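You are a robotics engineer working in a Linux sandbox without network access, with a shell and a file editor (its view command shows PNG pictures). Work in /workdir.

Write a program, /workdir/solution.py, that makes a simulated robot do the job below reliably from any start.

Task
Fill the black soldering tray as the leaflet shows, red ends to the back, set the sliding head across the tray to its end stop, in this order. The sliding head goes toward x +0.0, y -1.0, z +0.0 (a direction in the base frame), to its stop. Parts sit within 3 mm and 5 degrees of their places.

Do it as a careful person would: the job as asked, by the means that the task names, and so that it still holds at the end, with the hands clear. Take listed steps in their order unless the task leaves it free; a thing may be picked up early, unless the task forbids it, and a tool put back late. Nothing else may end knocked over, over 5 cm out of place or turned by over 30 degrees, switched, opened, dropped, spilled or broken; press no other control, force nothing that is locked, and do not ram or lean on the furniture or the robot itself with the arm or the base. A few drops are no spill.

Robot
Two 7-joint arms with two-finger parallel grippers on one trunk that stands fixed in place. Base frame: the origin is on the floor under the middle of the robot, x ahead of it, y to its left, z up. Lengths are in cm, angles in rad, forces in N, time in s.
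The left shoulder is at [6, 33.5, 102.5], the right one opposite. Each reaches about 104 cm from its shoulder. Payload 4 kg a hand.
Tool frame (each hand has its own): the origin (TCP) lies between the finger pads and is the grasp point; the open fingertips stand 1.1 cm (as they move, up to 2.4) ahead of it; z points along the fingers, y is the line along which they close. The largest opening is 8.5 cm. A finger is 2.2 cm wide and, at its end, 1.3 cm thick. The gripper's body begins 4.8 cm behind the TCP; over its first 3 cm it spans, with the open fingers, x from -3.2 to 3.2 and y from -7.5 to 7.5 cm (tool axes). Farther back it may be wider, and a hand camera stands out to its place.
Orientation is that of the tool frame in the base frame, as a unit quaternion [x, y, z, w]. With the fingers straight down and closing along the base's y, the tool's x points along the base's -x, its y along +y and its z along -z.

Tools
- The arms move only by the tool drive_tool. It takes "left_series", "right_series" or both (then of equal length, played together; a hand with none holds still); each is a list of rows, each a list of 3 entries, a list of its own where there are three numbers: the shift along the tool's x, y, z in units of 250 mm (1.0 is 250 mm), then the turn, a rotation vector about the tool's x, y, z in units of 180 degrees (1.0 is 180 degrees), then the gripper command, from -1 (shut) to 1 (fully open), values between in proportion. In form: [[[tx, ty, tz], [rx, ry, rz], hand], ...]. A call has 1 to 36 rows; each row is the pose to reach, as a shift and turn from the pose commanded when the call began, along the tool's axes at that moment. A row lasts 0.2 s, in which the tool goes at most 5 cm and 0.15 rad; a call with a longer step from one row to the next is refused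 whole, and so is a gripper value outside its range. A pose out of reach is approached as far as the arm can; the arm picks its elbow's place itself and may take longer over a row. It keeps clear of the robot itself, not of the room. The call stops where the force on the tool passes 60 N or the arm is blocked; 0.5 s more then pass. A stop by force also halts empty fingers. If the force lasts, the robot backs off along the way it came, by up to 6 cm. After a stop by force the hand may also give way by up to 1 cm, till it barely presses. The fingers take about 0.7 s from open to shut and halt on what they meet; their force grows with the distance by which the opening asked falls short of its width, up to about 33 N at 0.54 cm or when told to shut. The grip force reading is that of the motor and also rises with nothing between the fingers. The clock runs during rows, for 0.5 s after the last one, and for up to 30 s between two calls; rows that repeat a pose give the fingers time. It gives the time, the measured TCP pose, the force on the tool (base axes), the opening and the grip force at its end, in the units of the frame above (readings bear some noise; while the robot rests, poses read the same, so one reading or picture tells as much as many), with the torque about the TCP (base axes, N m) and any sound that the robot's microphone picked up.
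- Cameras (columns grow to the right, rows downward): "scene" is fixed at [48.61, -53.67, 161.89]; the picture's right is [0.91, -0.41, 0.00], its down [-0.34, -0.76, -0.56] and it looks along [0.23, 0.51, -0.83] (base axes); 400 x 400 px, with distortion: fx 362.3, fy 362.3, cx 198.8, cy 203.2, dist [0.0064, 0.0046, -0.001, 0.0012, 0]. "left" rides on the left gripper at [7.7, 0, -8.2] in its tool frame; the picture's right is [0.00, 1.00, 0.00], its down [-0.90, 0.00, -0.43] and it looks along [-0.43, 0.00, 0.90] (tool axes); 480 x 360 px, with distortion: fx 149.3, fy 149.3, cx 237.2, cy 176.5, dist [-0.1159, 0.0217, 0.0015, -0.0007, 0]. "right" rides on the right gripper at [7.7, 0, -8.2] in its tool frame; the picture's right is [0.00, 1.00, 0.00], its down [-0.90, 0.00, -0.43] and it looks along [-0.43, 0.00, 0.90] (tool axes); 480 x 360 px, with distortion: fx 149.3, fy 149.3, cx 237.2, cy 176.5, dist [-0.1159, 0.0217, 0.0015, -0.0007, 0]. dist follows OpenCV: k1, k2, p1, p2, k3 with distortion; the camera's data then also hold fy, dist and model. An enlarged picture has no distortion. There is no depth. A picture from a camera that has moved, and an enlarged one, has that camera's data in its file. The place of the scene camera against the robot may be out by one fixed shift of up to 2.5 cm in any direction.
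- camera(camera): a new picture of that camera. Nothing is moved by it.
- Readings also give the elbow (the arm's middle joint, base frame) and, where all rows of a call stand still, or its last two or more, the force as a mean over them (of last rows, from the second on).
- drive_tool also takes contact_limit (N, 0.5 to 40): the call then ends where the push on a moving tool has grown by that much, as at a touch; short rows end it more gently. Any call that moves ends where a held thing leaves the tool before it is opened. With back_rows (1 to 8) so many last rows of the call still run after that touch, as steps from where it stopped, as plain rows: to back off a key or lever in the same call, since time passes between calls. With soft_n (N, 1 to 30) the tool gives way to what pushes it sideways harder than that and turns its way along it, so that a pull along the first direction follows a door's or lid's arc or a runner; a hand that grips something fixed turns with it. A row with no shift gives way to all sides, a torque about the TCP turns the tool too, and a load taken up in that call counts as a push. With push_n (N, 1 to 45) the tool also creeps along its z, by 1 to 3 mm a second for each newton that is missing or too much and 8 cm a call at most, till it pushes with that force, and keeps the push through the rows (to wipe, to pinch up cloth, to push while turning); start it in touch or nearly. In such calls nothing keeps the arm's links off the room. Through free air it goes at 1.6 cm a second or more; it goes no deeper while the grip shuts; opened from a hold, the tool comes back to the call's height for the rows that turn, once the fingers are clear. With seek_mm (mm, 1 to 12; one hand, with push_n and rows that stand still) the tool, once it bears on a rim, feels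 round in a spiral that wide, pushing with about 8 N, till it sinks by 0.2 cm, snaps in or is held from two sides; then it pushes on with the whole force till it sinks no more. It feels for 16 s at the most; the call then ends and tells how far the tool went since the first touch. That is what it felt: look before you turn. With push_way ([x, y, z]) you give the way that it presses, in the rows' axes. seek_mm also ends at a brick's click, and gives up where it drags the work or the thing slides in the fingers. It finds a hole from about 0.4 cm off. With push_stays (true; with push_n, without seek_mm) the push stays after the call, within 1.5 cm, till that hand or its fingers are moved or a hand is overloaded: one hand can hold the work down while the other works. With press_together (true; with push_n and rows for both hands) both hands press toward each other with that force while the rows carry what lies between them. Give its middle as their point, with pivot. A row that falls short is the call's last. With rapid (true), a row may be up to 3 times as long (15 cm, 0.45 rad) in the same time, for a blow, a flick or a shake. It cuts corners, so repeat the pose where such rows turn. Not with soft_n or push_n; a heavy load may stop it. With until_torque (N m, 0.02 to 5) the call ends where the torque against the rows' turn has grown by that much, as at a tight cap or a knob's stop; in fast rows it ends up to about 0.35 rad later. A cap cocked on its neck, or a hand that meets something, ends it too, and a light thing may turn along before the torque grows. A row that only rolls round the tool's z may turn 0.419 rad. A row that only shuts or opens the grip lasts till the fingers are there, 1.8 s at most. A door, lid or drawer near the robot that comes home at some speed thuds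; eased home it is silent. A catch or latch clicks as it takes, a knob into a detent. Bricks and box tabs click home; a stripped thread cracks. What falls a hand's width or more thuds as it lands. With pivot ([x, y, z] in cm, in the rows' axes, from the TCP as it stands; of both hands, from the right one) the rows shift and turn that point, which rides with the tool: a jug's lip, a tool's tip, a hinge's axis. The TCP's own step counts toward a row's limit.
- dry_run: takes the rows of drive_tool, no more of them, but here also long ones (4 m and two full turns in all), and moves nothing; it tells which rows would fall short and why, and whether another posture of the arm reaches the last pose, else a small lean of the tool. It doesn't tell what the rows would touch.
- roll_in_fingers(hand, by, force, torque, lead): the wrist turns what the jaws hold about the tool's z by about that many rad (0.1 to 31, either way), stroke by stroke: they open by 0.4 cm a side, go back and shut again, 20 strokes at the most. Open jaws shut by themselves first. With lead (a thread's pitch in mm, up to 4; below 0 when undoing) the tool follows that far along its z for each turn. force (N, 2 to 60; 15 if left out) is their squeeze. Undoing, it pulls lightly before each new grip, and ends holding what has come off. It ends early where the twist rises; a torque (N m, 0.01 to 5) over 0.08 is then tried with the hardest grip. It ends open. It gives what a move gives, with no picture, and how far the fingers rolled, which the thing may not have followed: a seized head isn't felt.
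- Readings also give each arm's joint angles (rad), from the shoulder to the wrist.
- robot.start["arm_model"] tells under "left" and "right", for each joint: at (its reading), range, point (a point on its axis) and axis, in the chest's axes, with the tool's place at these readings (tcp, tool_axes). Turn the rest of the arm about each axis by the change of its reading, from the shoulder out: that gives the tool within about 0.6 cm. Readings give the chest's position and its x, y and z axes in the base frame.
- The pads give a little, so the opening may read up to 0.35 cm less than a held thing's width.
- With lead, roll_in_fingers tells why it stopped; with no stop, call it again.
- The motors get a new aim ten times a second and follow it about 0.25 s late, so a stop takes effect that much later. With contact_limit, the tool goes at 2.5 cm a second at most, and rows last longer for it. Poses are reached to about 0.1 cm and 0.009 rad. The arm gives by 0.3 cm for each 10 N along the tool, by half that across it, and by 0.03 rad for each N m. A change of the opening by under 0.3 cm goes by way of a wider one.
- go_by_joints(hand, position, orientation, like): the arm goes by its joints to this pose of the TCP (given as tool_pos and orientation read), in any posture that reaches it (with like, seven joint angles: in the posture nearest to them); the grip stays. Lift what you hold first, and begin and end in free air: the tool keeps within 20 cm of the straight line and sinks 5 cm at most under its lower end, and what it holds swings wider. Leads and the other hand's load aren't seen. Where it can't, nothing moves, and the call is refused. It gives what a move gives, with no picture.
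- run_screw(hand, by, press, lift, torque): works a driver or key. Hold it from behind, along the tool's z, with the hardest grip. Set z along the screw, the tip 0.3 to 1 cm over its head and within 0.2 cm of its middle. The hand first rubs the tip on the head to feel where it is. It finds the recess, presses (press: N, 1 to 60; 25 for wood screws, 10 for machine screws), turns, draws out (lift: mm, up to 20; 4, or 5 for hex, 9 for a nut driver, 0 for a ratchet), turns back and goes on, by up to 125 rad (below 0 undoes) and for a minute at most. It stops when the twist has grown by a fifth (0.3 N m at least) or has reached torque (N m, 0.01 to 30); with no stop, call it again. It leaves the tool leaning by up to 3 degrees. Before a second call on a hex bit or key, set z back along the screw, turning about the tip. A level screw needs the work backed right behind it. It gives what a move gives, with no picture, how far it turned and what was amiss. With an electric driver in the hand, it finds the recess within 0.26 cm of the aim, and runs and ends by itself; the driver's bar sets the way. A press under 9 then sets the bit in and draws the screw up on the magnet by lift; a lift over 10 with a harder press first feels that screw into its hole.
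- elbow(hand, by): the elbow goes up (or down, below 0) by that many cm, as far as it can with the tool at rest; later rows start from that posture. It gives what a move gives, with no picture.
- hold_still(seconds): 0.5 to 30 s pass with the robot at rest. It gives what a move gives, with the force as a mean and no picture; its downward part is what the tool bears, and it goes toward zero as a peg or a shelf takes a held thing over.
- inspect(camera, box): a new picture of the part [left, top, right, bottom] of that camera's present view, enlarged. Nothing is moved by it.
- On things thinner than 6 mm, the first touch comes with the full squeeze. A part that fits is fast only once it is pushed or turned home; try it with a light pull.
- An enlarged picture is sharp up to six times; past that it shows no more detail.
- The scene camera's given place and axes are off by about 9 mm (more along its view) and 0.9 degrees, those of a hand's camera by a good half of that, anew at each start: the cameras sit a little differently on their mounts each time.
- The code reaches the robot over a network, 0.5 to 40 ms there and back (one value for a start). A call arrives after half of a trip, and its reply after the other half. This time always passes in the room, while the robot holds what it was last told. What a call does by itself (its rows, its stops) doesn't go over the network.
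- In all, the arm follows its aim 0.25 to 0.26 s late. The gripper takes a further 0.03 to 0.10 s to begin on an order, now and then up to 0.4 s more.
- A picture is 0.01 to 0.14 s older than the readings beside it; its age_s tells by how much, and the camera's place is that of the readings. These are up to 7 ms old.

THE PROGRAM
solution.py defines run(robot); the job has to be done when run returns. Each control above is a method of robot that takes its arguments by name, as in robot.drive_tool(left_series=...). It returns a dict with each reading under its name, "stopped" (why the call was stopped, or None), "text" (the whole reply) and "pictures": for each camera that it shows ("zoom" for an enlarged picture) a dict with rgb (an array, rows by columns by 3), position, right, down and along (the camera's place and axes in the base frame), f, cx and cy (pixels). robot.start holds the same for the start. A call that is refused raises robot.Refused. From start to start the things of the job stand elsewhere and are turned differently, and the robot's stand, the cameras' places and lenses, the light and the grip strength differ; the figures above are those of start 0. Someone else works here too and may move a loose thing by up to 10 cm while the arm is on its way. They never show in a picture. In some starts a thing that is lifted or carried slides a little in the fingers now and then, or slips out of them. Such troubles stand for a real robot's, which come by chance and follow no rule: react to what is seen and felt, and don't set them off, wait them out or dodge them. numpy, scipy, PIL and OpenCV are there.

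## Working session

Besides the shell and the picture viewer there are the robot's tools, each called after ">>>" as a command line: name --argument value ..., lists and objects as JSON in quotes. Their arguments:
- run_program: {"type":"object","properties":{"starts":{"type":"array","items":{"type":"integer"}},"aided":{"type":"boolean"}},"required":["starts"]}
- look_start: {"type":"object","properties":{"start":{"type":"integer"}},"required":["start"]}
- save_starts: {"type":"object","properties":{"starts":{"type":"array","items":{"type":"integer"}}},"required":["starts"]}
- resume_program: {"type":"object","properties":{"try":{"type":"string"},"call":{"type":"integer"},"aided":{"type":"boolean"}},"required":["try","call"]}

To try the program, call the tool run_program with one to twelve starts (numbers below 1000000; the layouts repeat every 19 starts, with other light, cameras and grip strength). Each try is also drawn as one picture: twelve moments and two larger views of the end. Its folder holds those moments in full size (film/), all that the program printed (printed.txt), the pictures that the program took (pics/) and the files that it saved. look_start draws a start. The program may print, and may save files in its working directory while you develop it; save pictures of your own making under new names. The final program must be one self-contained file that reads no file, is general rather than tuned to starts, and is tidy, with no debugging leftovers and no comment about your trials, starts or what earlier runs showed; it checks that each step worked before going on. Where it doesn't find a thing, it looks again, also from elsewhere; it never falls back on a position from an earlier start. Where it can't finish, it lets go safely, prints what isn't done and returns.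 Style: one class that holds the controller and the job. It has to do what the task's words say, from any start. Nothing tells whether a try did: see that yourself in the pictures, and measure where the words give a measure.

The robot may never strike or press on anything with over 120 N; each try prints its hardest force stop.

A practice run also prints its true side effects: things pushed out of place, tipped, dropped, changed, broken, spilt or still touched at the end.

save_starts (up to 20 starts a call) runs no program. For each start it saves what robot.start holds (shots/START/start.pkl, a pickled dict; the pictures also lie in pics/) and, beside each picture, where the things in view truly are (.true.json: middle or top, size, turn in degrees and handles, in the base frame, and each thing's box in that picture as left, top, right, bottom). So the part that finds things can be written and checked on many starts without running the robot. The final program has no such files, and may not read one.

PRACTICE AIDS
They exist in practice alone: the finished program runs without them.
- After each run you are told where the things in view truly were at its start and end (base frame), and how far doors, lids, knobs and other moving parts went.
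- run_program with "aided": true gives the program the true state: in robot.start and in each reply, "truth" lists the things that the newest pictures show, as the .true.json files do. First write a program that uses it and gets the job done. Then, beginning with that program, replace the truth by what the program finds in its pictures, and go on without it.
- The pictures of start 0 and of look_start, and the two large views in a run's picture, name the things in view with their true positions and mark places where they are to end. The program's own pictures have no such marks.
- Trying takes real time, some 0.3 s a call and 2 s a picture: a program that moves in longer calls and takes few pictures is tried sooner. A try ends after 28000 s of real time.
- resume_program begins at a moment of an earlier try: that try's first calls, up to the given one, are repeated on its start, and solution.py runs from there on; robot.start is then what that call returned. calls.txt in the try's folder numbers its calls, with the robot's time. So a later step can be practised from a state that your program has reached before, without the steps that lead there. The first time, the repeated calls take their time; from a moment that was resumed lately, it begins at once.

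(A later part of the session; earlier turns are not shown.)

```bash
cd /workdir; cat dev/src/a_geometry.py dev/src/b_models.py
```

```text
"""Fill the soldering tray as the leaflet shows, then slide the head to its end stop.

Lengths are in cm, poses are 4x4 matrices, and a box is [x0, x1, y0, y1, z0, z1].
Things are measured by fitting models of their edges to the hand cameras' pictures.
"""
from contextlib import suppress
from functools import cache
from heapq import heappop, heappush
from itertools import islice, product
from types import SimpleNamespace as Record

import cv2
import numpy as np
from numpy.linalg import inv, norm
from scipy.optimize import least_squares
from scipy.spatial.transform import Rotation


# ---------------------------------------------------------------- geometry

def frame(position=(0, 0, 0), turn=(0, 0, 0)):
    pose = np.eye(4)
    pose[:3, :3] = Rotation.from_rotvec(turn).as_matrix()
    pose[:3, 3] = position
    return pose


def twist(pose):
    """The shift and the rotation vector of a pose, as six numbers."""
    return np.r_[pose[:3, 3], Rotation.from_matrix(pose[:3, :3]).as_rotvec()]


def flat(position=(0, 0, 0), yaw=0.0):
    return frame(position, (0, 0, np.radians(yaw)))


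def leaning(position, yaw, lean):
    """A tool pose whose fingers lean from straight down toward the camera's side."""
    return flat(position, yaw) @ frame(turn=(0, -np.radians(lean), 0)) @ frame(turn=(np.pi, 0, 0))


def shifted(pose, shift):
    return frame(shift) @ pose


def carry(pose, points):
    return np.asarray(points, float) @ pose[:3, :3].T + pose[:3, 3]


def unit(vectors):
    return vectors / (norm(vectors, axis=-1, keepdims=True) + 1e-12)


def distance(a, b):
    return norm(a[:3, 3] - b[:3, 3])


def angle(a, b):
    return np.degrees(norm(twist(inv(a) @ b)[3:]))


def heading(pose):
    return np.degrees(np.arctan2(pose[1, 0], pose[0, 0]))


def mirrored(boxes, axis):
    boxes = np.array(boxes, float)
    other = boxes.copy()
    other[:, [2 * axis, 2 * axis + 1]] = -boxes[:, [2 * axis + 1, 2 * axis]]
    return np.vstack([boxes, other])


def grown(boxes, margin):
    return boxes + np.tile((-margin, margin), 3)


def crosses(start, ends, boxes):
    """Which of the lines from one start to many ends pass through a box."""
    way = (ends - start)[:, None] + 1e-9
    a, b = (boxes[:, 0::2] - start) / way, (boxes[:, 1::2] - start) / way
    return (np.minimum(a, b).max(2).clip(min=0) < np.maximum(a, b).min(2).clip(max=1)).any(1)


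def gap(points, boxes, horizon=3.0):
    """The least distance from points to boxes, below zero where one lies inside."""
    near = ((boxes[:, 0::2] < points.max(0) + horizon) & (boxes[:, 1::2] > points.min(0) - horizon)).all(1)
    if not near.any():
        return horizon
    out = np.maximum(boxes[near, 0::2] - points[:, None], points[:, None] - boxes[near, 1::2])
    return min(horizon, (norm(out.clip(min=0), axis=2) + out.max(2).clip(max=0)).min())


def skin(box, step):
    """Points spread over the faces of a box."""
    axes = [np.linspace(a, b, max(1, int(np.ceil((b - a) / step))) + (b > a)) for a, b in zip(box[0::2], box[1::2])]
    points = np.array(list(product(*axes)))
    return points[(np.isclose(points, box[0::2]) | np.isclose(points, box[1::2])).any(1)]


# ---------------------------------------------------------------- the gripper

HANDS = ("left", "right")
SIDE = {"left": 1, "right": -1}
SHOULDER, WRIST, REACH = np.array([6, 33.5, 102.5]), 30.95, 72.9
FULL_OPENING = 8.5
ROLLS = (0, 10, -10, 17, -17, 24, -24)
MOUNT = frame((7.7, 0, -8.2), (0, -np.arctan2(.43, .9), 0)) @ flat(yaw=90)


def fingertip(opening):
    """How far the fingertips stand ahead of the TCP."""
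    return np.sqrt(33.05 - (opening / 2 - .57) ** 2) - 3.3


def gripper_boxes(opening):
    """Pads, finger links and palm in the tool's frame; the slanting links are made of short pieces."""
    y, z = opening / 2, fingertip(opening)
    half = [(-1.1, 1.1, y, y + .8, z - 3.75, z), (-.8, .8, y, y + 1.3, z - 3.75, z - .45),
            (-1.5, 1.5, y, y + 1.4, z - 5, z - 3.6), (-.7, .7, y, y + 3.15, z - 5.7, z - 4.2),
            (-1.5, 1.5, 0, 2, -7.1, -4.8)]
    for y, z in np.linspace((1.27, -7.5), (y + .7, z - 4.2), 7)[1:-1]:
        half.append((-1.9, 1.9, y - .65, y + .65, z - .5, z + .45))
    return mirrored(half, 1)


@cache
def gripper_skin(opening):
    """Points on the hand, its fittings and the wrist, in the tool's frame."""
    turns = np.arange(28) * np.pi / 14
    sections = [(2.1, 2.9, -5.8), (2.7, 3.7, -6.8), (3.2, 4.25, -7.8), (3.5, 4.25, -9)]
    sections += [(3.85, 3.85, z) for z in range(-10, -23, -1)] + [(4.7, 4.7, z) for z in range(-23, -38, -2)]
    rings = [np.c_[x * np.cos(turns), y * np.sin(turns), z + 0 * turns] for x, y, z in sections]
    fittings = [(6.5, 9.8, -1.4, 1.4, -11.7, -8.2), (3.8, 6.5, -.6, .6, -12.6, -10.4),
                (3.5, 8, -4.6, 4.6, -16.6, -14.2), (-5.4, -3, -1.5, 1.5, -12, -8.2)]
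    return np.vstack(rings + [skin(box, .75) for box in gripper_boxes(opening)] + [skin(box, 1.2) for box in fittings])


def stretch(hand, tool):
    """The distance from the shoulder to the wrist."""
    return norm(carry(tool, (0, 0, -WRIST)) - SHOULDER * (1, SIDE[hand], 1))


def attitude(hand, tool):
    """A tool's lean, as a level rotation vector, and its yaw, counted the way that this wrist can turn."""
    lean = np.cross((0, 0, -1), tool[:3, 2])
    lean = unit(lean) * np.arctan2(norm(lean), -tool[2, 2])
    ahead = frame(turn=-lean)[:3, :3] @ tool[:3, 0]
    middle = -SIDE[hand] * np.radians(50)
    yaw = (np.arctan2(ahead[1], ahead[0]) - middle + np.pi) % (2 * np.pi) - np.pi + middle
    return np.r_[lean[:2], yaw]


def reaches(hand, tool):
    return stretch(hand, tool) < REACH and -195 < SIDE[hand] * np.degrees(attitude(hand, tool)[2]) < 100


def between(hand, start, goal, step=3.0):
    """Tool poses along a straight way that starts and ends gently; the step is their mean spacing."""
    a, b = (np.r_[pose[:3, 3], attitude(hand, pose)] for pose in (start, goal))
    count = int(max(norm((b - a)[:3]) / step, (norm((b - a)[3:5]) + abs(b[5] - a[5])) / .09)) + 1
    shares = np.arange(1, count + 1) / count
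    stations = a + (b - a) * (shares ** 2 * (3 - 2 * shares))[:, None]
    return [frame(s[:3], (s[3], s[4], 0)) @ leaning((0, 0, 0), np.degrees(s[5]), 0) for s in stations]


def grasps(body, depths, yaws, rolls=(0,), slides=(0,), best_lean=10, least_lean=-50):
    """Ways to pinch a box, with the fingertips down to some depth; the tool poses are in the box's frame."""
    corners, face, ways = skin(body, np.inf), skin((-1.1, 1.1, 0, 0, -2.4, 0), .1), []
    for yaw, roll, lean in product(yaws, rolls, range(least_lean, 51, 5)):
        turn = flat(yaw=yaw) @ frame(turn=(np.radians(roll), 0, 0)) @ leaning((0, 0, 0), 0, lean)
        axis = turn[:3, 1]
        width, span = 2 * body[2 * abs(axis[:2]).argmax() + 1], np.ptp(corners @ axis)
        opening = round(span + (.7 if roll else 1.2), 1)
        pad = carry(turn, face + (0, 0, fingertip(span)))
        for depth, slide in product(depths, slides):
            rise = depth - pad[:, 2].min() + max(0, abs(axis[2]) * (opening / 2 + .8) - .2)
            pads = [pad + side * axis * width / 2 + (0, 0, rise) for side in (1, -1)]
            touching = [(pad[:, 2] > body[4]) & (pad[:, 2] < body[5]) for pad in pads]
            if max(pad[:, 2].min() for pad in pads) < body[5] - .25:
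                x, y, _ = np.mean([pad[touch].mean(0) for pad, touch in zip(pads, touching)], 0) - slide * turn[:3, 0]
                bite = min(-face[touch, 2].mean() for touch in touching) + .1
                skew = abs((yaw + 45) % 90 - 45)
                cost = .8 / bite + abs(lean - best_lean) / 20 + abs(roll) / 4 + skew / 10 + 3 * abs(slide)
                ways.append(Record(tool=shifted(turn, (-x, -y, rise)), width=width, opening=opening, bite=bite,
                                   up=np.array([0, 0, 1]), cost=cost))
    return ways


def rolled(ways, roll):
    """Some ways to pinch a box, applied to another of its faces; they are a second choice."""
    turn = frame(turn=(np.radians(roll), 0, 0))
    return [Record(**vars(way) | {"tool": turn @ way.tool, "up": turn[:3, 2], "cost": way.cost + 3}) for way in ways]


# ---------------------------------------------------------------- edge models
# An edge sample is [point, tangent, face normal, colour, outline]. The colour (weights of log RGB)
# is stronger on the tangent's left. An outline counts only where it is seen against the background.

LIGHT, DARK = (1 / 3, 1 / 3, 1 / 3), (-1 / 3, -1 / 3, -1 / 3)
RED, GREEN, BLUE, COPPER, GOLD = (1, -1, 0), (-.5, 1, -.5), (-1, 0, 1), (.4, .8, -1.2), (0, 1, 0)


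def segment(a, b, normal, colour, step, outline=False):
    a, b = np.array(a, float), np.array(b, float)
    count = max(1, round(norm(b - a) / step))
    points = [a + (b - a) * (k + .5) / count for k in range(count)]
    return np.array([[*point, *unit(b - a), *normal, *colour, outline] for point in points])


def polygon(corners, colour, step, outline=False):
    following = np.roll(corners, -1, 0)
    normal = unit(np.cross(corners, following).sum(0))
    return np.vstack([segment(a, b, normal, colour, step, outline) for a, b in zip(corners, following)])


def rectangle(x0, x1, y0, y1, z, colour, step, outline=False):
    return polygon([(x0, y0, z), (x1, y0, z), (x1, y1, z), (x0, y1, z)], colour, step, outline)


def circle(centre, radius, colour, count=12):
    turns = np.arange(count) * 2 * np.pi / count
    ring = np.c_[np.cos(turns), np.sin(turns), 0 * turns] * radius / np.cos(np.pi / count)
    return polygon(centre + ring, colour, np.inf)


def bore(low, high, radius, colour):
    """The outlines of a hole along z through a plate."""
    samples = []
    for z, side in ((high, 1), (low, -1)):
        for sample in circle((0, 0, z), radius, colour, 20):
            point, tangent, normal = sample[:3], -side * sample[3:6], side * sample[6:9]
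            samples.append(np.r_[point, tangent, normal, colour, 1])
            samples.append(np.r_[point, -tangent, np.cross(tangent, normal), colour, 1])
    return np.array(samples)


def silhouette(boxes, colour, step):
    """The outlines of all faces of some boxes."""
    faces = []
    for box, axis, side in product(boxes, range(3), (0, 1)):
        ring = [(side, 0, 0), (side, 1, 0), (side, 1, 1), (side, 0, 1)][::1 if side else -1]
        corners = [[box[2 * k + end] for k, end in enumerate(np.roll(corner, axis))] for corner in ring]
        faces.append(polygon(corners, colour, step, True))
    return np.vstack(faces)


def shape(edges, boxes=(), **more):
    optional = {"key": None, "close_ups": None, "sway": 0, "least_facing": .35, "least_shown": 0}
    return Record(edges=np.vstack(edges), boxes=np.reshape(boxes, (-1, 6)), **optional | more)


def pads_model(opening):
    """The outlines of the finger pads as the hand's camera sees them, about the point between the fingertips."""
    edges = []
    for side in (1, -1):
        inner, outer = side * opening / 2, side * (opening / 2 + .65)
        lines = [((.55, inner, 0), (-.55, inner, 0)), ((-1.1, inner, -.6), (-1.1, inner, -3)),
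                 ((1, outer - side * .1, -.23), (1, inner + side * .1, -.23)), ((1.1, outer, -1.1), (1.1, outer, -.6))]
        edges += [segment(*line[::side], (.7, 0, -.7), DARK, .08) for line in lines]
    return shape(edges)


# ---------------------------------------------------------------- the machine and its parts
# The tray's frame has its origin in the tray's middle, level with the tops of the fences.
# Besides its edges, a part has the turns in which it fits its slot, a usual place on the bench, a swing by which
# it may tilt in the fingers, a key feature that tells it from look-alikes, and the heights at which it is sought.

COLUMNS, ROWS, POSTS = (9.3, 3.1, -3.1, -9.3), (3.16, -3.16), (13.1, -13.1)
BENCH, PLATE, FLOOR = -2.38, -1.93, -1.28


def tilts(*angles):
    """For each of some angles, the turns that tilt a thing by so much to every side."""
    ways = [np.array([np.cos(a), np.sin(a), 0]) for a in np.arange(8) * np.pi / 4]
    return [[frame(turn=np.radians(tilt) * way) for way in ways[:8 if tilt % 180 else 1]] for tilt in angles]


def colour_patch(hues, lengths, width, yaws, rests, **more):
    """A patch by which a part is noticed: its colour, its size, and how the part may lie relative to it."""
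    optional = {"centre": (0, 0, 0), "play": 0, "reach": .4, "saturation": 50, "brightness": (40, 256)}
    return Record(hues=hues, lengths=lengths, width=width, yaws=yaws, rests=rests, **optional | more)


def tray_model():
    quarter = [(0, .2, 0, 1.86), (0, 1.2, 1.86, 2.26), (5.12, 6.52, 1.86, 2.26), (6.12, 6.52, 0, 1.86)]
    column = mirrored(mirrored([(*piece, -1.5, 0) for piece in quarter], 0), 1)
    fences = np.vstack([column + (0, 0, y, y, 0, 0) for y in COLUMNS])
    rim = mirrored(mirrored([(6.9, 7.39, 0, 14.98, -2, -.36), (0, 7.39, 14.5, 14.98, -2, -.36)], 0), 1)
    pins = [box for y in COLUMNS for box in ((-.2, .2, y - .7, y + .7, 0, .85), (-.18, .18, y - .18, y + .18, 0, 1.65))]
    posts = [(x - .3, x + .3, y - .3, y + .3, -.2, 1.65) for x, y in product(ROWS, POSTS)]
    edges = [rectangle(*box[:4], 0, LIGHT, .35, True) for box in fences]
    edges += [circle((x, y, -.245), .595, LIGHT) for x, y in product(ROWS, POSTS)]
    border = [rectangle(-7.39, 7.39, -14.98, 14.98, -.36, DARK, .8, True)]
    border += [rectangle(6.9, 7.39, y - 1.88, y + 1.88, -.36, RED, .6) for y in COLUMNS]
    return shape(edges + border, np.vstack([fences, rim, pins, posts]), border=shape(border),
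                 slab=(-7.39, 7.39, -14.98, 14.98, -2, -.36))


def panel_model():
    """A solar panel, with its red end toward +x and a dark green back."""
    bounds, over = np.array([-2.9, 2.9, -1.8, 1.8, -.15, .15]), frame(turn=(np.pi, 0, 0))
    band, cell = rectangle(2.11, 2.88, -1.79, 1.79, .16, RED, .3), rectangle(-2.01, 2.1, -1.59, 1.59, .16, BLUE, .4)
    tabs = [rectangle(x - .24, x + .24, -.66, .66, .16, GOLD, .17) for x in (2.5, -2.5)]
    front, back = shape([band, cell, *tabs], bounds), silhouette([bounds], GREEN, .17)
    back = back[np.where(back[:, 8], back[:, 2] < 0, back[:, 2] > .1)]
    rests = tilts(0, 15, 30, 45, 60)
    overturned = [[rest @ over for rest in group] for group in rests]
    level = grasps(bounds, (-.8, -.45, -.13), (0, 180, 90, -90), slides=(0, .7, -.7))
    on_edge = grasps(bounds[[0, 1, 4, 5, 2, 3]], (-.6, .1, .8), (90, -90))
    return shape([front.edges, back], bounds, name="panel", bounds=bounds, turns=(0,), swing=.08, usual=(-14, 8),
                 key=shape([band], least_facing=.6), least_shown=80, rises=(-1.2, 0, 1.2, 2.4),
                 seated=front,
                 gripped=front,
                 patches=[colour_patch((213, 245), (2.9, 6), 1.2, (0, 180, 90, -90), rests, reach=.8, saturation=105),
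                          colour_patch((-15, 13), (2.4, 4.6), .3, (90, -90), rests, centre=(2.5, 0, .15)),
                          colour_patch((115, 165), (3.4, 8.5), 2, (0, 90), overturned, reach=.8, brightness=(14, 125))],
                 grasps=level + rolled(on_edge, 90) + rolled(level, 180) + rolled(on_edge, 270))


def link_model():
    """A copper link: a bridge on two feet, with its channel along x. Between the fingers, its hole is not dark."""
    sides = mirrored([(-.69, .69, .28, .415, -.69, .56), (-.69, .69, .28, .935, -.69, -.6)], 1)
    boxes = np.vstack([(-.69, .69, -.415, .415, .55, .64), sides])
    pierced = mirrored(mirrored([(.29, .69, 0, .415, .55, .64), (0, .69, .275, .415, .55, .64)], 0), 1)
    outline, hole = silhouette(boxes, COPPER, .15), circle((0, 0, .68), .268, DARK, 20)
    rim = silhouette(boxes, COPPER, .1)
    rim = rim[(rim[:, 2] > .5) | (abs(rim[:, 0]) > .45) & (abs(rim[:, 1]) > .3)]
    yaws = [a + b for a in range(0, 360, 90) for b in range(-30, 31, 10)]
    bounds, rests = np.array([-.7, .7, -.95, .95, -.7, .7]), tilts(0, 180, 113, 90, 23, 45, 68, 135, 157)
    return shape([outline, hole], boxes, name="link", bounds=bounds, turns=(0, 180), swing=.05, usual=(5, 33),
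                 key=shape([hole], least_facing=.6), rises=(0,),
                 seated=shape([outline, hole], boxes),
                 gripped=shape([rim, bore(.55, .68, .268, COPPER)], np.vstack([pierced, sides])),
                 patches=[colour_patch((12, 37), (1.1, 3.4), .85, range(0, 180, 10), rests)],
                 grasps=grasps((-.7, .7, -.42, .42, -.7, .7), (-.45,), yaws, ROLLS, slides=(0, .5), best_lean=30))


def bar_model():
    """A green hold-down bar, lying along x, with a hole near each end. Once it is seated, posts fill the holes.

    A loose bar may lie on any of its faces, so it is looked for as a square rod with plain faces.
    """
    def outline(box):
        return np.vstack([silhouette([box], GREEN, .4), silhouette(mirrored([(13.7, *box[1:])], 0), GREEN, .12)])

    bounds, rod, on_side = (np.array([-14.1, 14.1, -y, y, -z, z]) for y, z in ((.695, .6), (.66, .63), (.6, .695)))
    holes, edges = [circle((x, 0, .6), .385, DARK, 20) for x in POSTS], outline(rod)
    upright = shape([outline(bounds), *holes], bounds, key=shape(holes))
    rests = [[frame(turn=np.radians((roll, pitch, 0))) for pitch in (0, 8, -8, 16, -16)] for roll in (0, 30, -30)]
    return shape([edges], rod, name="bar", bounds=bounds, turns=(0, 180), swing=.04, usual=(0, -32), narrow=1.3,
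                 key=shape([edges[abs(edges[:, 0]) > 14.09]], rod), rises=(-1.2, 0, 1.2),
                 seated=shape([outline(bounds)], bounds),
                 gripped=upright,
                 close_ups=[upright, shape([outline(on_side)], on_side, sway=.25)],
                 patches=[colour_patch((115, 165), (20, 33), .8, (0,), rests, play=4)],
                 grasps=grasps(bounds, (-.4, -.05), (0, 180), slides=(0, 1.5, -1.5, 5, -5), least_lean=-10),
                 handovers=grasps(bounds, (-.35,), (0,), slides=(6, -6, 7.5, -7.5, 9, -9)))


TRAY, PANEL, LINK, BAR = tray_model(), panel_model(), link_model(), bar_model()

# The rail with its stops, the sliding head at the start of its way, and the leaflet's corner behind them.
HEAD_START, HEAD_STOP = 23, -18
RAIL = np.array([(10, 13, -24, 27.5, -2.1, 3.6), (10.2, 12.8, -24, -21.6, 3, 5.1), (10.2, 12.8, 25.6, 26.9, 3, 5.1)])
SPOOL = [(10.15 - 2.55 * np.cos(a), 10.15 + 2.55 * np.cos(a), 21.4, 24.6, 8.6, 11.2 + 2.55 * np.sin(a + .2))
         for a in np.arange(8) * .2]
HEAD = np.array([(9.2, 13.7, 20.5, 25.5, 1.3, 4.7), (10.1, 12.8, 21.7, 24.3, 4.7, 8.6), (0, 12.8, 21.7, 24.3, 7, 8.6),
                 (9.5, 10.7, 21.1, 24.9, 7.4, 11.9), (-1.9, 7.1, 21.1, 24.9, 7.1, 11.7), (-1.5, 4.5, 20, 25.5, 1.6, 9),
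                 (-1.5, 1.5, 21.5, 24.5, 11.5, 17), (-2, 2, 21, 25, 17, 18.1), *SPOOL])
MACHINE = np.vstack([RAIL, HEAD, (21, 60, -26, 14, -2, 25)])
# The bench, the machine's plate and the tray's floor.
GROUND = np.array([(-90, 90, -90, 90, -9, BENCH), (-7.8, 13.5, -23.2, 28.3, -9, PLATE),
                   (-7.4, 7.4, -15, 15, -9, FLOOR)])
# The piece of the rack, with its two ribs, under a panel that lies on it.
RACK = np.array([(-3.4, 3.4, -3.4, 3.4, -2, -1.1), *mirrored([(1.6, 2.1, -3.4, 3.4, -2, -.15)], 0)])
# What stands at the sides of the bench, and all that a grasping and a travelling hand keep clear of.
NEIGHBOURS = np.array([(-13, -3, -60, -44, -2, 5), (-21, 60, -90, -53, -2, 14), (-21, 60, 44, 90, -2, -1.8)])
FIXTURES = np.vstack([MACHINE, NEIGHBOURS[:2], TRAY.boxes])
CLUTTER = np.vstack([grown(MACHINE, .7), NEIGHBOURS, (-21, 60, -90, 90, -9, -.6), (-7.4, 7.4, -15, 15, -2, 1.7)])


# ---------------------------------------------------------------- taking and leaving parts

def is_tumbled(part):
    return part.model is LINK and part.pose[2, 2] < .96


def footing(link, yaw=0.0):
    """A level frame under a link, given in the link's own frame, and the link's corners in that level frame."""
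    corners = np.vstack([skin(box, np.inf) for box in LINK.boxes])
    level = inv(link.pose) @ flat((*link.pose[:2, 3], carry(link.pose, corners)[:, 2].min()), yaw)
    return level, carry(inv(level), corners)


def sweeps(link):
    """Ways to set one finger of the wide-open hand behind a link, to sweep it out of a corner."""
    level, ways = footing(link)[0], []
    aside, tip = FULL_OPENING / 2 - 1 - .3 * is_tumbled(link), fingertip(FULL_OPENING)
    for yaw, lean, side in product(range(0, 360, 10), range(10, 51, 2), (1, -1)):
        turn = leaning((0, 0, 0), yaw, lean)
        x, y, _ = carry(turn, (-.6, side * aside, tip - .3))
        tool = level @ shifted(turn, (-x, -y, .17 - carry(turn, (-1.1, 0, tip))[2]))
        ways.append(Record(tool=tool, width=None, opening=FULL_OPENING, bite=.35, up=level[:3, 2],
                           cost=8 + lean / 20 + 22 * is_tumbled(link), sweep=-2.7 * side * tool[:3, 1]))
    return ways


def square_grasps(link):
    """Ways to pinch a link that has fallen over, by its ends or, clear of its feet, by its walls."""
    yaws, ways = [a + b for a in (0, 180) for b in (0, 12, -12, 24, -24)], []
    for axis, half in ((0, .7), (1, .42)):
        x, y, z = link.pose[:3, axis]
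        if abs(z) > .45 or axis == 1 and link.pose[2, 2] < -.6:
            continue
        level, corners = footing(link, np.degrees(np.arctan2(-x, y)))
        for grasp in grasps((-.7, .7, -half, half, 0, corners[:, 2].max()), (.2,), yaws, ROLLS, best_lean=0):
            tool = level @ grasp.tool
            pad = carry(tool, [(x, 0, fingertip(2 * half) - back) for x, back in product((1.1, -1.1), (0, 1.5))])
            lift = max(0, -.5 - pad[:, 2].min()) * axis
            if lift < .8:
                grasp.tool, grasp.up, grasp.cost = shifted(tool, (0, 0, lift)), level[:3, 2], 2 + grasp.cost
                grasp.opening = round(grasp.opening + .9 * axis, 1)
                ways.append(grasp)
    return ways


def rough_grasps(link):
    """Ways to pinch a link that has fallen over from any side, however it will then sit in the fingers."""
    ways = []
    for yaw in range(0, 180, 15):
        level, corners = footing(link, yaw)
        low, high = corners.min(0), corners.max(0)
        half, middle = (high - low) / 2, (high + low) / 2 * (1, 1, 0)
        for grasp in grasps((-half[0], half[0], -half[1], half[1], 0, high[2]), (.2, .65), (0, 180), best_lean=0):
            grasp.tool, grasp.up = level @ shifted(grasp.tool, middle), level[:3, 2]
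            grasp.cost += 3 + 4 * half[1]
            ways.append(grasp)
    return ways


def ways_to_take(part):
    """The grasps that may suit a part as it lies, the best first."""
    ways = part.model.grasps + (sweeps(part) if part.model is LINK else [])
    ways += square_grasps(part) + rough_grasps(part) if is_tumbled(part) else []
    return sorted(ways, key=lambda grasp: grasp.cost)


def set_down(place, model, hold, width):
    """How to leave a held part at a place: the tool's pose, and the tilt and the fall that the hand cannot spare it."""
    tool = place @ inv(hold)
    steepest = 50 if tool[2, 0] > 0 or model is PANEL and tool[2, 2] > 0 else 30
    excess = max(0, np.arccos(np.clip(-tool[2, 2], -1, 1)) - np.radians(steepest))
    tool = frame(place[:3, 3], unit(np.cross(tool[:3, 2], (0, 0, -1))) * excess) @ frame(-place[:3, 3]) @ tool
    lowest = carry(tool @ hold, skin(model.bounds, np.inf))[:, 2].min()
    fall = max(0, lowest - carry(tool, gripper_skin(round(width, 1)))[:, 2].min())
    return shifted(tool, (0, 0, place[2, 3] + model.bounds[4] - lowest + fall)), np.degrees(excess), fall


def crowding(room):
    """What it costs to grasp with so little room."""
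    return 8 * max(0, .9 - room) + 25 * max(0, .2 - room)


def pinched(hold):
    """A part's pose in the tool's frame once the pads have squared and centred it."""
    axis = hold[:3, abs(hold[1, :3]).argmax()]
    swing = np.cross(axis, (0, np.sign(axis[1]), 0))
    return frame(hold[:3, 3] * (1, 0, 1), unit(swing) * np.arcsin(norm(swing))) @ frame(turn=twist(hold)[3:])
```

```bash
cd /workdir; cat dev/src/c_vision.py dev/src/z_run.py; cat /tmp/w/d1.py; cat dev/tail.py dev/t_full.py dev/t_chaos.py
```

```text
# ---------------------------------------------------------------- pictures

def pixels(view, points):
    seen = carry(view.world, points)
    return view.centre + view.focus * seen[..., :2] / seen[..., 2:].clip(min=.1)


def on_level(view, spots, height):
    """Where the lines of sight through some pixels meet a level plane."""
    rays = np.c_[(np.atleast_2d(spots) - view.centre) / view.focus, np.ones(len(np.atleast_2d(spots)))]
    rays = rays @ view.world[:3, :3]
    return view.eye + rays * (height - view.eye[2]) / rays[:, 2:].clip(max=-1e-3)


def shades(view, spots):
    """The log colours at some rows of pixels."""
    spots = spots.astype(np.float32)
    return cv2.remap(view.image, spots[..., 0], spots[..., 1], cv2.INTER_LINEAR, borderMode=cv2.BORDER_REPLICATE)


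def in_sight(view, points, screens=()):
    spots = pixels(view, points)
    seen = ((spots > 3) & (spots < np.array(view.image.shape[1::-1]) - 4)).all(1)
    for pose, boxes in [*view.screens, *screens]:
        seen &= ~crosses(carry(inv(pose), view.eye), carry(inv(pose), points), boxes)
    return seen


def shown_edges(view, model, pose, screens=()):
    """The edge samples of a model that a view should show, and their normals in the picture."""
    eye, edges = carry(inv(pose), view.eye), model.edges
    rays = unit(eye - edges[:, :3])
    facing, beyond = (rays * edges[:, 6:9]).sum(1), (rays * np.cross(edges[:, 3:6], edges[:, 6:9])).sum(1)
    spaced = np.arange(len(edges)) * .618 % 1 < 1.2 * np.hypot(facing, beyond)
    edges = edges[np.where(edges[:, 12], (facing > 0) & (beyond <= 0), facing > model.least_facing) & spaced]
    edges = edges[in_sight(view, carry(pose, edges[:, :3]), screens)]
    points, tangents, normals = edges[:, :3], edges[:, 3:6], edges[:, 6:9]
    beside = points + .02 * np.cross(tangents, normals)
    inner = (edges[:, 12] > 0) & crosses(eye, 2 * beside - eye, model.boxes)
    edges = edges[~inner & ~crosses(eye, points + .02 * normals, model.boxes)]
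    here, ahead = (pixels(view, carry(pose, edges[:, :3] + step * edges[:, 3:6])) for step in (0, .01))
    along = unit(ahead - here)
    return edges, np.c_[-along[:, 1], along[:, 0]]


def scale(view, points):
    """Pixels per cm at some points."""
    return view.focus / np.median(carry(view.world, points)[:, 2])


def sweep(view, model, poses, reach, step, screens=(), ways=((1, 0, 0), (0, 1, 0))):
    """The best of some poses, each tried with shifts along some ways, and its score."""
    steps = np.arange(-round(reach / step), round(reach / step) + 1) * step
    shifts = np.array(list(product(steps, repeat=len(ways)))) @ np.array(ways)
    best = (poses[0], -1)
    for pose in poses:
        edges, normals = shown_edges(view, model, pose, screens)
        if len(edges) < 8:
            continue
        points = carry(pose, edges[:, :3])
        spots = pixels(view, points[:, None] + shifts)
        across = normals[:, None] * max(1, .7 * step * scale(view, points))
        contrast = (shades(view, spots - across) - shades(view, spots + across)) @ edges[:, 9:12, None]
        scores = np.tanh(contrast[..., 0] / .4).sum(0) / max(len(edges), model.least_shown)
        scores -= .01 * norm(shifts, axis=1) / reach
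        if scores.max() > best[1]:
            best = (shifted(pose, shifts[scores.argmax()]), scores.max())
    return best


def find_edges(view, model, pose, reach, screens):
    """Where the picture shows each edge sample, searched along its normal."""
    edges, normals = shown_edges(view, model, pose, screens)
    if len(edges) == 0:
        return Record(view=view, points=edges[:, :3], spots=normals, normals=normals, count=0, slack=1)
    points = carry(pose, edges[:, :3])
    spots, density = pixels(view, points), scale(view, points)
    reach = max(2, reach * density)
    offsets = np.arange(-reach - 2, reach + 2.25, .5)
    lines = spots[:, None] + offsets[:, None] * normals[:, None]
    along = 1.5 * normals[:, None, ::-1] * (1, -1)
    profile = sum(shades(view, lines + k * along) for k in (-1, 0, 1)) / 3
    rows, offsets = np.arange(len(edges)), offsets[2:-2]
    contrast = ((profile[:, :-4] - profile[:, 4:]) @ edges[:, 9:12, None])[..., 0]
    chosen = (contrast * np.exp(-.5 * (offsets / reach) ** 2) * (abs(offsets) <= reach)).argmax(1)

    # Blur shifts an edge of the log picture toward its dark side, so it is placed by the plain values.
    slope = np.exp(profile[:, :-4]) - np.exp(profile[:, 4:])
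    slope = (slope @ unit(slope[rows, chosen])[..., None])[..., 0]
    peak = (slope * (abs(offsets - offsets[chosen, None]) <= 1.5)).argmax(1).clip(1, len(offsets) - 2)
    before, top, after = (slope[rows, peak + k] for k in (-1, 0, 1))
    found = (contrast[rows, chosen] > .06) & (top >= before) & (top >= after)
    offset = offsets[peak] + .5 * ((before - after) / (2 * (before - 2 * top + after) - 1e-9)).clip(-1, 1)
    return Record(view=view, points=edges[found, :3], spots=(spots + offset[:, None] * normals)[found],
                  normals=normals[found], count=len(edges), slack=max(1, .035 * density))


def fit(views, model, pose, spread, reaches=(.4, .25, .12, .06), screens=()):
    """Fit a model to the edges in some views; gives its pose and the share of its edges that were found.

    The spread tells how far (cm, rad) each of its six freedoms is likely to be from the given pose.
    """
    first, stiffness = pose, 1 / np.array(spread, float) ** 2
    for reach in reaches:
        finds = [find_edges(view, model, pose, reach, screens) for view in views]
        if sum(len(find.points) for find in finds) < 8:
            return first, 0.0

        def misses(at):
            return np.concatenate([((pixels(f.view, carry(at, f.points)) - f.spots) * f.normals).sum(1) / f.slack
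                                   for f in finds])

        for _ in range(4):
            miss = misses(pose)
            slopes = np.stack([(misses(pose @ frame(e[:3], e[3:])) - miss) / 1e-4 for e in 1e-4 * np.eye(6)], 1)
            weights = 1 / (1 + (miss / max(.5, 1.5 * np.median(abs(miss)))) ** 2)
            step = -np.linalg.solve(slopes.T @ (slopes * weights[:, None]) + np.diag(stiffness),
                                    slopes.T @ (weights * miss) + stiffness * twist(inv(first) @ pose))
            pose = pose @ frame(step[:3], step[3:])
    return pose, (abs(miss) < 1).sum() / max(sum(find.count for find in finds), model.least_shown)


def coloured(view, hues, saturation, brightness=(40, 256)):
    """Which pixels of a view lie within some ranges of hue and brightness."""
    hue, vividness, value = np.moveaxis(view.hsv.astype(int), 2, 0)
    lit = (value > brightness[0]) & (value < brightness[1])
    return ((2 * hue - hues[0]) % 360 <= hues[1] - hues[0]) & (vividness > saturation) & lit


def densest(values, span):
    """Which of some values lie in the stretch of a given length that holds most of them."""
    ordered = np.sort(values)
    low = ordered[(np.searchsorted(ordered, ordered + span) - np.arange(len(ordered))).argmax()]
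    return (values >= low) & (values <= low + span)


def stripes(points, length):
    """Split some points on a level into straight stripes, which may touch or cross."""
    for _ in range(3):
        if len(points) > 200:
            turned = (carry(flat(yaw=yaw), points) for yaw in range(180))
            along, across, _ = max(turned, key=lambda turned: densest(turned[:, 1], 1.3).sum()).T
            inside = abs(across - np.median(across[densest(across, 1.3)])) < 1
            inside[inside] = densest(along[inside], length)
            yield points[inside]
            points = points[~inside]


def patches(view, model, height, screens=()):
    """The spots in a view that have the colour and size of a part's patch, with their middles and directions."""
    for patch in model.patches:
        mask = coloured(view, patch.hues, patch.saturation, patch.brightness)
        mask[mask] = in_sight(view, on_level(view, np.argwhere(mask)[:, ::-1], height), screens)
        _, labels, sizes, _ = cv2.connectedComponentsWithStats(mask.astype(np.uint8))
        spots = [on_level(view, np.argwhere(labels == label)[:, ::-1], height)
                 for label in np.flatnonzero(sizes[1:, cv2.CC_STAT_AREA] > 30) + 1]
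        if patch.play and spots:
            spots = stripes(np.vstack(spots), patch.lengths[1] - 1)
        for points in spots:
            middle, sides, yaw = cv2.minAreaRect(points[:, :2].astype(np.float32))
            if patch.lengths[0] < max(sides) < patch.lengths[1] and min(sides) > patch.width:
                yield patch, np.r_[middle, height], yaw + 90 * (sides[1] > sides[0])


def best_of(finds):
    """The best of some poses, each given with its quality."""
    return max(finds, key=lambda find: find[1])


def locate(view, model, guesses, reach, spread, screens=(), **options):
    """The pose near one of some guesses that suits a view best, and how well it does."""
    pose, _ = sweep(view, model, guesses, reach, .1, screens, **options)
    pose, quality = fit([view], model, pose, spread, (.3, .2, .12, .06), screens)
    if model.key and len(shown_edges(view, model.key, pose, screens)[0]) > 12:
        if fit([view], model.key, pose, (.02, .02, .02, .01, .01, .01), (.06,), screens)[1] < .5:
            quality /= 2
    return pose, quality


def identify(view, model, patch, place, yaw):
    """The pose of the part whose coloured patch is seen at some place, and how well it suits the view."""
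    places = [on_level(view, pixels(view, place), place[2] + rise)[0] for rise in model.rises]
    slides = np.arange(-patch.play, patch.play + .1, .8)
    best = (None, -1)
    for rests in patch.rests:
        guesses = [flat(place, yaw + turn) @ rest @ frame(np.subtract((slide, 0, 0), patch.centre))
                   for place, turn, rest, slide in product(places, patch.yaws, rests, slides)]
        best = best_of([best, locate(view, model, guesses, patch.reach, (.8, .8, .8, .1, .1, .2))])
        if best[1] > .82:
            return best
    return polish(view, model, *best) if best[1] > .45 else best


def polish(view, model, pose, quality):
    """Try a doubtful pose a little nearer, farther and otherwise tilted, for as long as that helps.

    A flat part looks much the same when it is tilted the opposite way, so that is tried too.
    """
    for _ in range(3):
        ray = unit(view.eye - pose[:3, 3])
        opposite = pose @ frame(turn=np.pi * ray @ pose[:3, :3]) @ flat(yaw=180)
        finds = []
        for start in [pose, opposite] if model is PANEL else [pose]:
            guesses = [shifted(start, ray * step) @ tilt for step, tilt in product((0, -.6, .6), sum(tilts(0, 8), []))]
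            finds.append(locate(view, model, guesses, .3, (.8, .8, .8, .15, .15, .2)))
        if best_of(finds)[1] < quality + .03:
            break
        pose, quality = best_of(finds)
    return pose, quality


def meeting_point(views, places):
    """Where the lines of sight from several views to some places come closest."""
    rays = [unit(place - view.eye) for view, place in zip(views, places)]
    weights = [np.eye(3) - .97 * np.outer(ray, ray) for ray in rays]
    return np.linalg.solve(sum(weights), sum(weight @ place for weight, place in zip(weights, places)))


def displaced(view, shift):
    """A view in which everything is taken to lie off by some shift."""
    return Record(**vars(view) | {"world": view.world @ frame(shift), "eye": view.eye - shift})


def reconcile(views, model, place):
    """The pose of a small part near some place that suits several views best, and how well it does."""
    def search(pose, step):
        return [sweep(view, model, [pose], 1.2, step, ways=view.world[:2, :3]) for view in views]

    patch = model.patches[0]
    guesses = [flat(place, yaw) @ rest for yaw, rest in product(patch.yaws, sum(patch.rests, []))]
    guesses.sort(key=lambda guess: -sum(score for _, score in search(guess, .15)))
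    best = (frame(place), 0)
    for pose in guesses[:30]:
        for reaches in ((.3, .2), (.2, .12), (.12, .06)):
            places = [found[:3, 3] for found, _ in search(pose, .08)]
            middle = meeting_point(views, places)
            aligned = [displaced(view, seen - middle) for view, seen in zip(views, places)]
            pose, _ = fit(aligned, model, shifted(pose, middle - pose[:3, 3]), (.3, .3, .3, .2, .2, .2), reaches)
        quality = np.mean([locate(view, model, [pose], .5, (.3, .3, .3, .03, .03, .03))[1] for view in views])
        best = best_of([best, (pose, quality)])
    return best


def run(robot):
    TrayJob(robot).run()
import os; os.environ['OMP_NUM_THREADS']='1'; os.environ['OPENBLAS_NUM_THREADS']='1'
exec(open('/workdir/dev/lib.py').read())
class Stop(Exception): pass
class J(TrayJob):
    def note(s,*a): s.last=a
    def travel(s,g): s.route(g); raise Stop
def mk(f):
    d=load(f); r=Record(start={'pictures':d['lens'],**{h+'_tool_pos':(0,0,0) for h in HANDS},**{h+'_orientation':(0,0,0,1) for h in HANDS},**{h+'_gripper_width':4 for h in HANDS}})
    s=J(r); M=dict(panel=PANEL,link=LINK,bar=BAR)
    for k in('mount','tool','averaged','asked','hand','tray','ground','failed'): setattr(s,k,d[k])
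    for k in('loose','vacated'): setattr(s,k,[Record(model=M[a],pose=b,examined=False) for a,b in d[k]])
    return s
def case(k):
    rng=np.random.default_rng(k); s=mk(sorted(glob.glob(f'/workdir/runs/047_start{21+k%4}/state*.pkl'))[0])
    where=k//4%3
    if where==0: p=(rng.uniform(-4,4),rng.uniform(-11,11),.3); tl=rng.uniform(0,25)
    elif where==1: p=(rng.uniform(-4,4),rng.choice([-1,1])*rng.uniform(18.5,20),PLATE+.15); tl=0
    else: p=(rng.uniform(-14,-13),rng.uniform(-20,20),-.5); tl=rng.uniform(0,10)
    pose=s.tray@flat(p,rng.uniform(0,360))@frame(turn=(0,np.radians(tl),0))@flat(yaw=rng.uniform(0,360))@frame(turn=(np.pi,0,0))
    s.loose=[q for q in s.loose if distance(q.pose,pose)>7]
    part=Record(model=PANEL,pose=pose,examined=False); s.loose.append(part)
    t0=time.time(); plan=s.plan(s.slots[0],[part])
    if not plan: return f'{k} {np.round(p,1)} no plan'
    s.hand=plan.hand; tool=pose@plan.grasp.tool; s.tool[s.hand]=shifted(tool,plan.way); s.forget([part]); s.vacated.append(part)
    s.state[s.hand+'_gripper_width']=plan.grasp.width; s.asked[s.hand]=0
    s.held=Record(model=PANEL,width=plan.grasp.width,hold=pinched(inv(plan.grasp.tool)))
    _,tilt,fall=set_down(frame(),PANEL,s.held.hold,plan.grasp.width)
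    out=f'{k} {np.round(p,1)} {plan.hand[0]} c{plan.cost:.0f} room {plan.room:.2f} w{plan.grasp.width:.1f} lean {np.degrees(np.arcsin(tool[2,0])):.0f} tilt {tilt:.0f} fall {fall:.1f} '
    try: s.put_aside()
    except Stop: out+=f'OK {s.on_tray(frame(s.last[1])).round()} {s.last[3]:.0f} {s.last[5]}'
    except Mishap as m: out+=str(m)
    return out+f' {time.time()-t0:.1f}s'
if __name__=='__main__':
    from multiprocessing import Pool
    for o in Pool(2).map(case,range(36),1): print(o)

import pickle as _pickle
_log=open('log.txt','w',buffering=1)
def log(*a): print(*a,file=_log)
np.set_printoptions(suppress=True,precision=3,linewidth=190)
class Spy:
    def __init__(s,robot):
        s.robot=robot; s.start=robot.start; s.Refused=robot.Refused; s.n=0; s.truth=None; s.t=0
    def __getattr__(s,name):
        f=getattr(s.robot,name)
        def g(**k):
            try: r=f(**k)
            except s.Refused as e:
                log('REFUSED',name,e); raise
            s.n+=1; s.last=r; s.t=r.get('time',s.t)
            if r.get('truth') is not None: s.truth=r['truth']
            if name not in('inspect','camera'):
                h='left' if 'left_series' in k or k.get('hand')=='left' else 'right'
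                o={a:b for a,b in k.items() if 'series' not in a and a not in('hand','position','orientation','like')}
                if h+'_tool_pos' in r:
                    log(f"  [{s.n}] t={r['time']:.1f} {name[:5]} {h[0]} n={len(k.get(h+'_series',[]))} p={r[h+'_tool_pos']} F={r[h+'_ft_force']} w={r[h+'_gripper_width']} g={r[h+'_grasp_force']} q={np.round(r[h+'_joint angles'],1).tolist()} {o or ''} {(r['stopped'] or '')[:100]}")
                t=r['text']
                extra=[l for l in t.split('\n') if not any(l.startswith(p) for p in ('time','left_','right_','chest','left joints allow','right joints allow','stops so far'))]
                if extra and any(x.strip() for x in extra) and 'changed by as much' not in t: log('     TEXT',' | '.join(extra)[:400])
            return r
        return g
class Dev(TrayJob):
    k=0
    def note(s,*a): log('#',*[round(float(x),3) if isinstance(x,(float,np.floating)) else x for x in a])
    def look(s,point,radius):
        v=super().look(point,radius); s.k+=1; v.k=s.k; hand=s.hand
        pic=s.robot.last['pictures']['zoom']
        import sys
        who=sys._getframe(1).f_code.co_name; who2=sys._getframe(2).f_code.co_name
        _pickle.dump(dict(pic=pic,tool=v.tool,mount=s.mount[hand],opening=s.opening(),hand=hand,tray=s.tray,truth=s.robot.truth,who=who,who2=who2,point=point,filled=[x.filled for x in s.slots],hold=None if not s.held else (s.held.model.name,s.held.hold)),open(f'v{s.k:03d}.pkl','wb'))
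        log(f'  [{s.robot.n}] look {s.k} {who} {hand} {np.round(point,1)} r={radius:.1f}')
        if s.robot.truth and who in('sight','look_at_slot','put_aside'):
            near=[t for t in s.robot.truth if 'yaw' in t and any(n in t['name'] for n in('solar','link','bar'))]
            if near:
                t=min(near,key=lambda t:norm(np.array(t['centre'])-point)); log('   truth',t['name'][-5:],t['centre'],t['yaw'],t['tilt'])
        return v
    def fill(s,slot):
        pass
        s.save(); log('# FILL',s.slots.index(slot) if 0 else [x is slot for x in s.slots].index(True),slot.model.name,'call',s.robot.n,'t',s.robot.t)
        return super().fill(slot)
    def save(s):
        d={k:getattr(s,k) for k in('mount','tool','averaged','asked','hand','tray','ground','failed')}
        d['filled']=[x.filled for x in s.slots]
        for k in('loose','vacated'): d[k]=[(p.model.name,p.pose) for p in getattr(s,k)]
        d['lens']={h:{k:(v if k!='rgb' else v[:,:,:1]*0) for k,v in s.lens[h].items()} for h in HANDS}
        _pickle.dump(d,open(f'state{s.robot.n}.pkl','wb'))
    @classmethod
    def resume(cls,robot,f):
        d=_pickle.load(open(f,'rb')); n=int(f.split('state')[-1][:-4])
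        spy=Spy(robot); spy.n=n; spy.start=dict(robot.start,pictures=d['lens']); s=cls(spy)
        M=dict(panel=PANEL,link=LINK,bar=BAR)
        for k in('mount','tool','averaged','asked','hand','tray','ground','failed'): setattr(s,k,d[k])
        for k in('loose','vacated'): setattr(s,k,[Record(model=M[a],pose=b,examined=False) for a,b in d[k]])
        for x,y in zip(s.slots,d['filled']): x.filled=y
        return s
def run(robot):
    Dev(Spy(robot)).run()
class Chaos(Dev):
    P=dict(panel=.3,link=0,bar=.8)
    def fill(s,slot):
        if not hasattr(s,'rng'): s.rng=np.random.default_rng(int(abs(s.robot.start['left_tool_pos'][0]*1000+s.robot.start['left_tool_pos'][1]*77777))); s.seen=set()
        s.armed=id(slot) not in s.seen and s.rng.random()<s.P[slot.model.name]; s.seen.add(id(slot))
        return super().fill(slot)
    def command(s,control,**k):
        key=f'{s.hand}_series'
        if getattr(s,'armed',0) and s.held and control=='drive_tool' and len(k[key])>3 and (len(k)==1 and s.rng.random()<.85 or k.get('contact_limit')==4):
            rows=k[key]; n=len(rows); i=int(s.rng.integers(1,n)); g=2*(s.held.width+1.2)/8.5-1
            rows=rows[:i]+[[*rows[min(i+m,n-1)][:2],g] for m in range(2)]; rows=rows[:36]
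            s.armed=False; log('# CHAOS drop',s.held.model.name,i,n)
            super().command(control,**{key:rows})
            super().command(control,**{key:[[[0,0,0],[0,0,0],g]]*2})
            return super().command(control,**{key:[[[0,0,0],[0,0,0],-1]]})
        return super().command(control,**k)
def run(robot):
    j=Chaos(Spy(robot))
    j.run()
```

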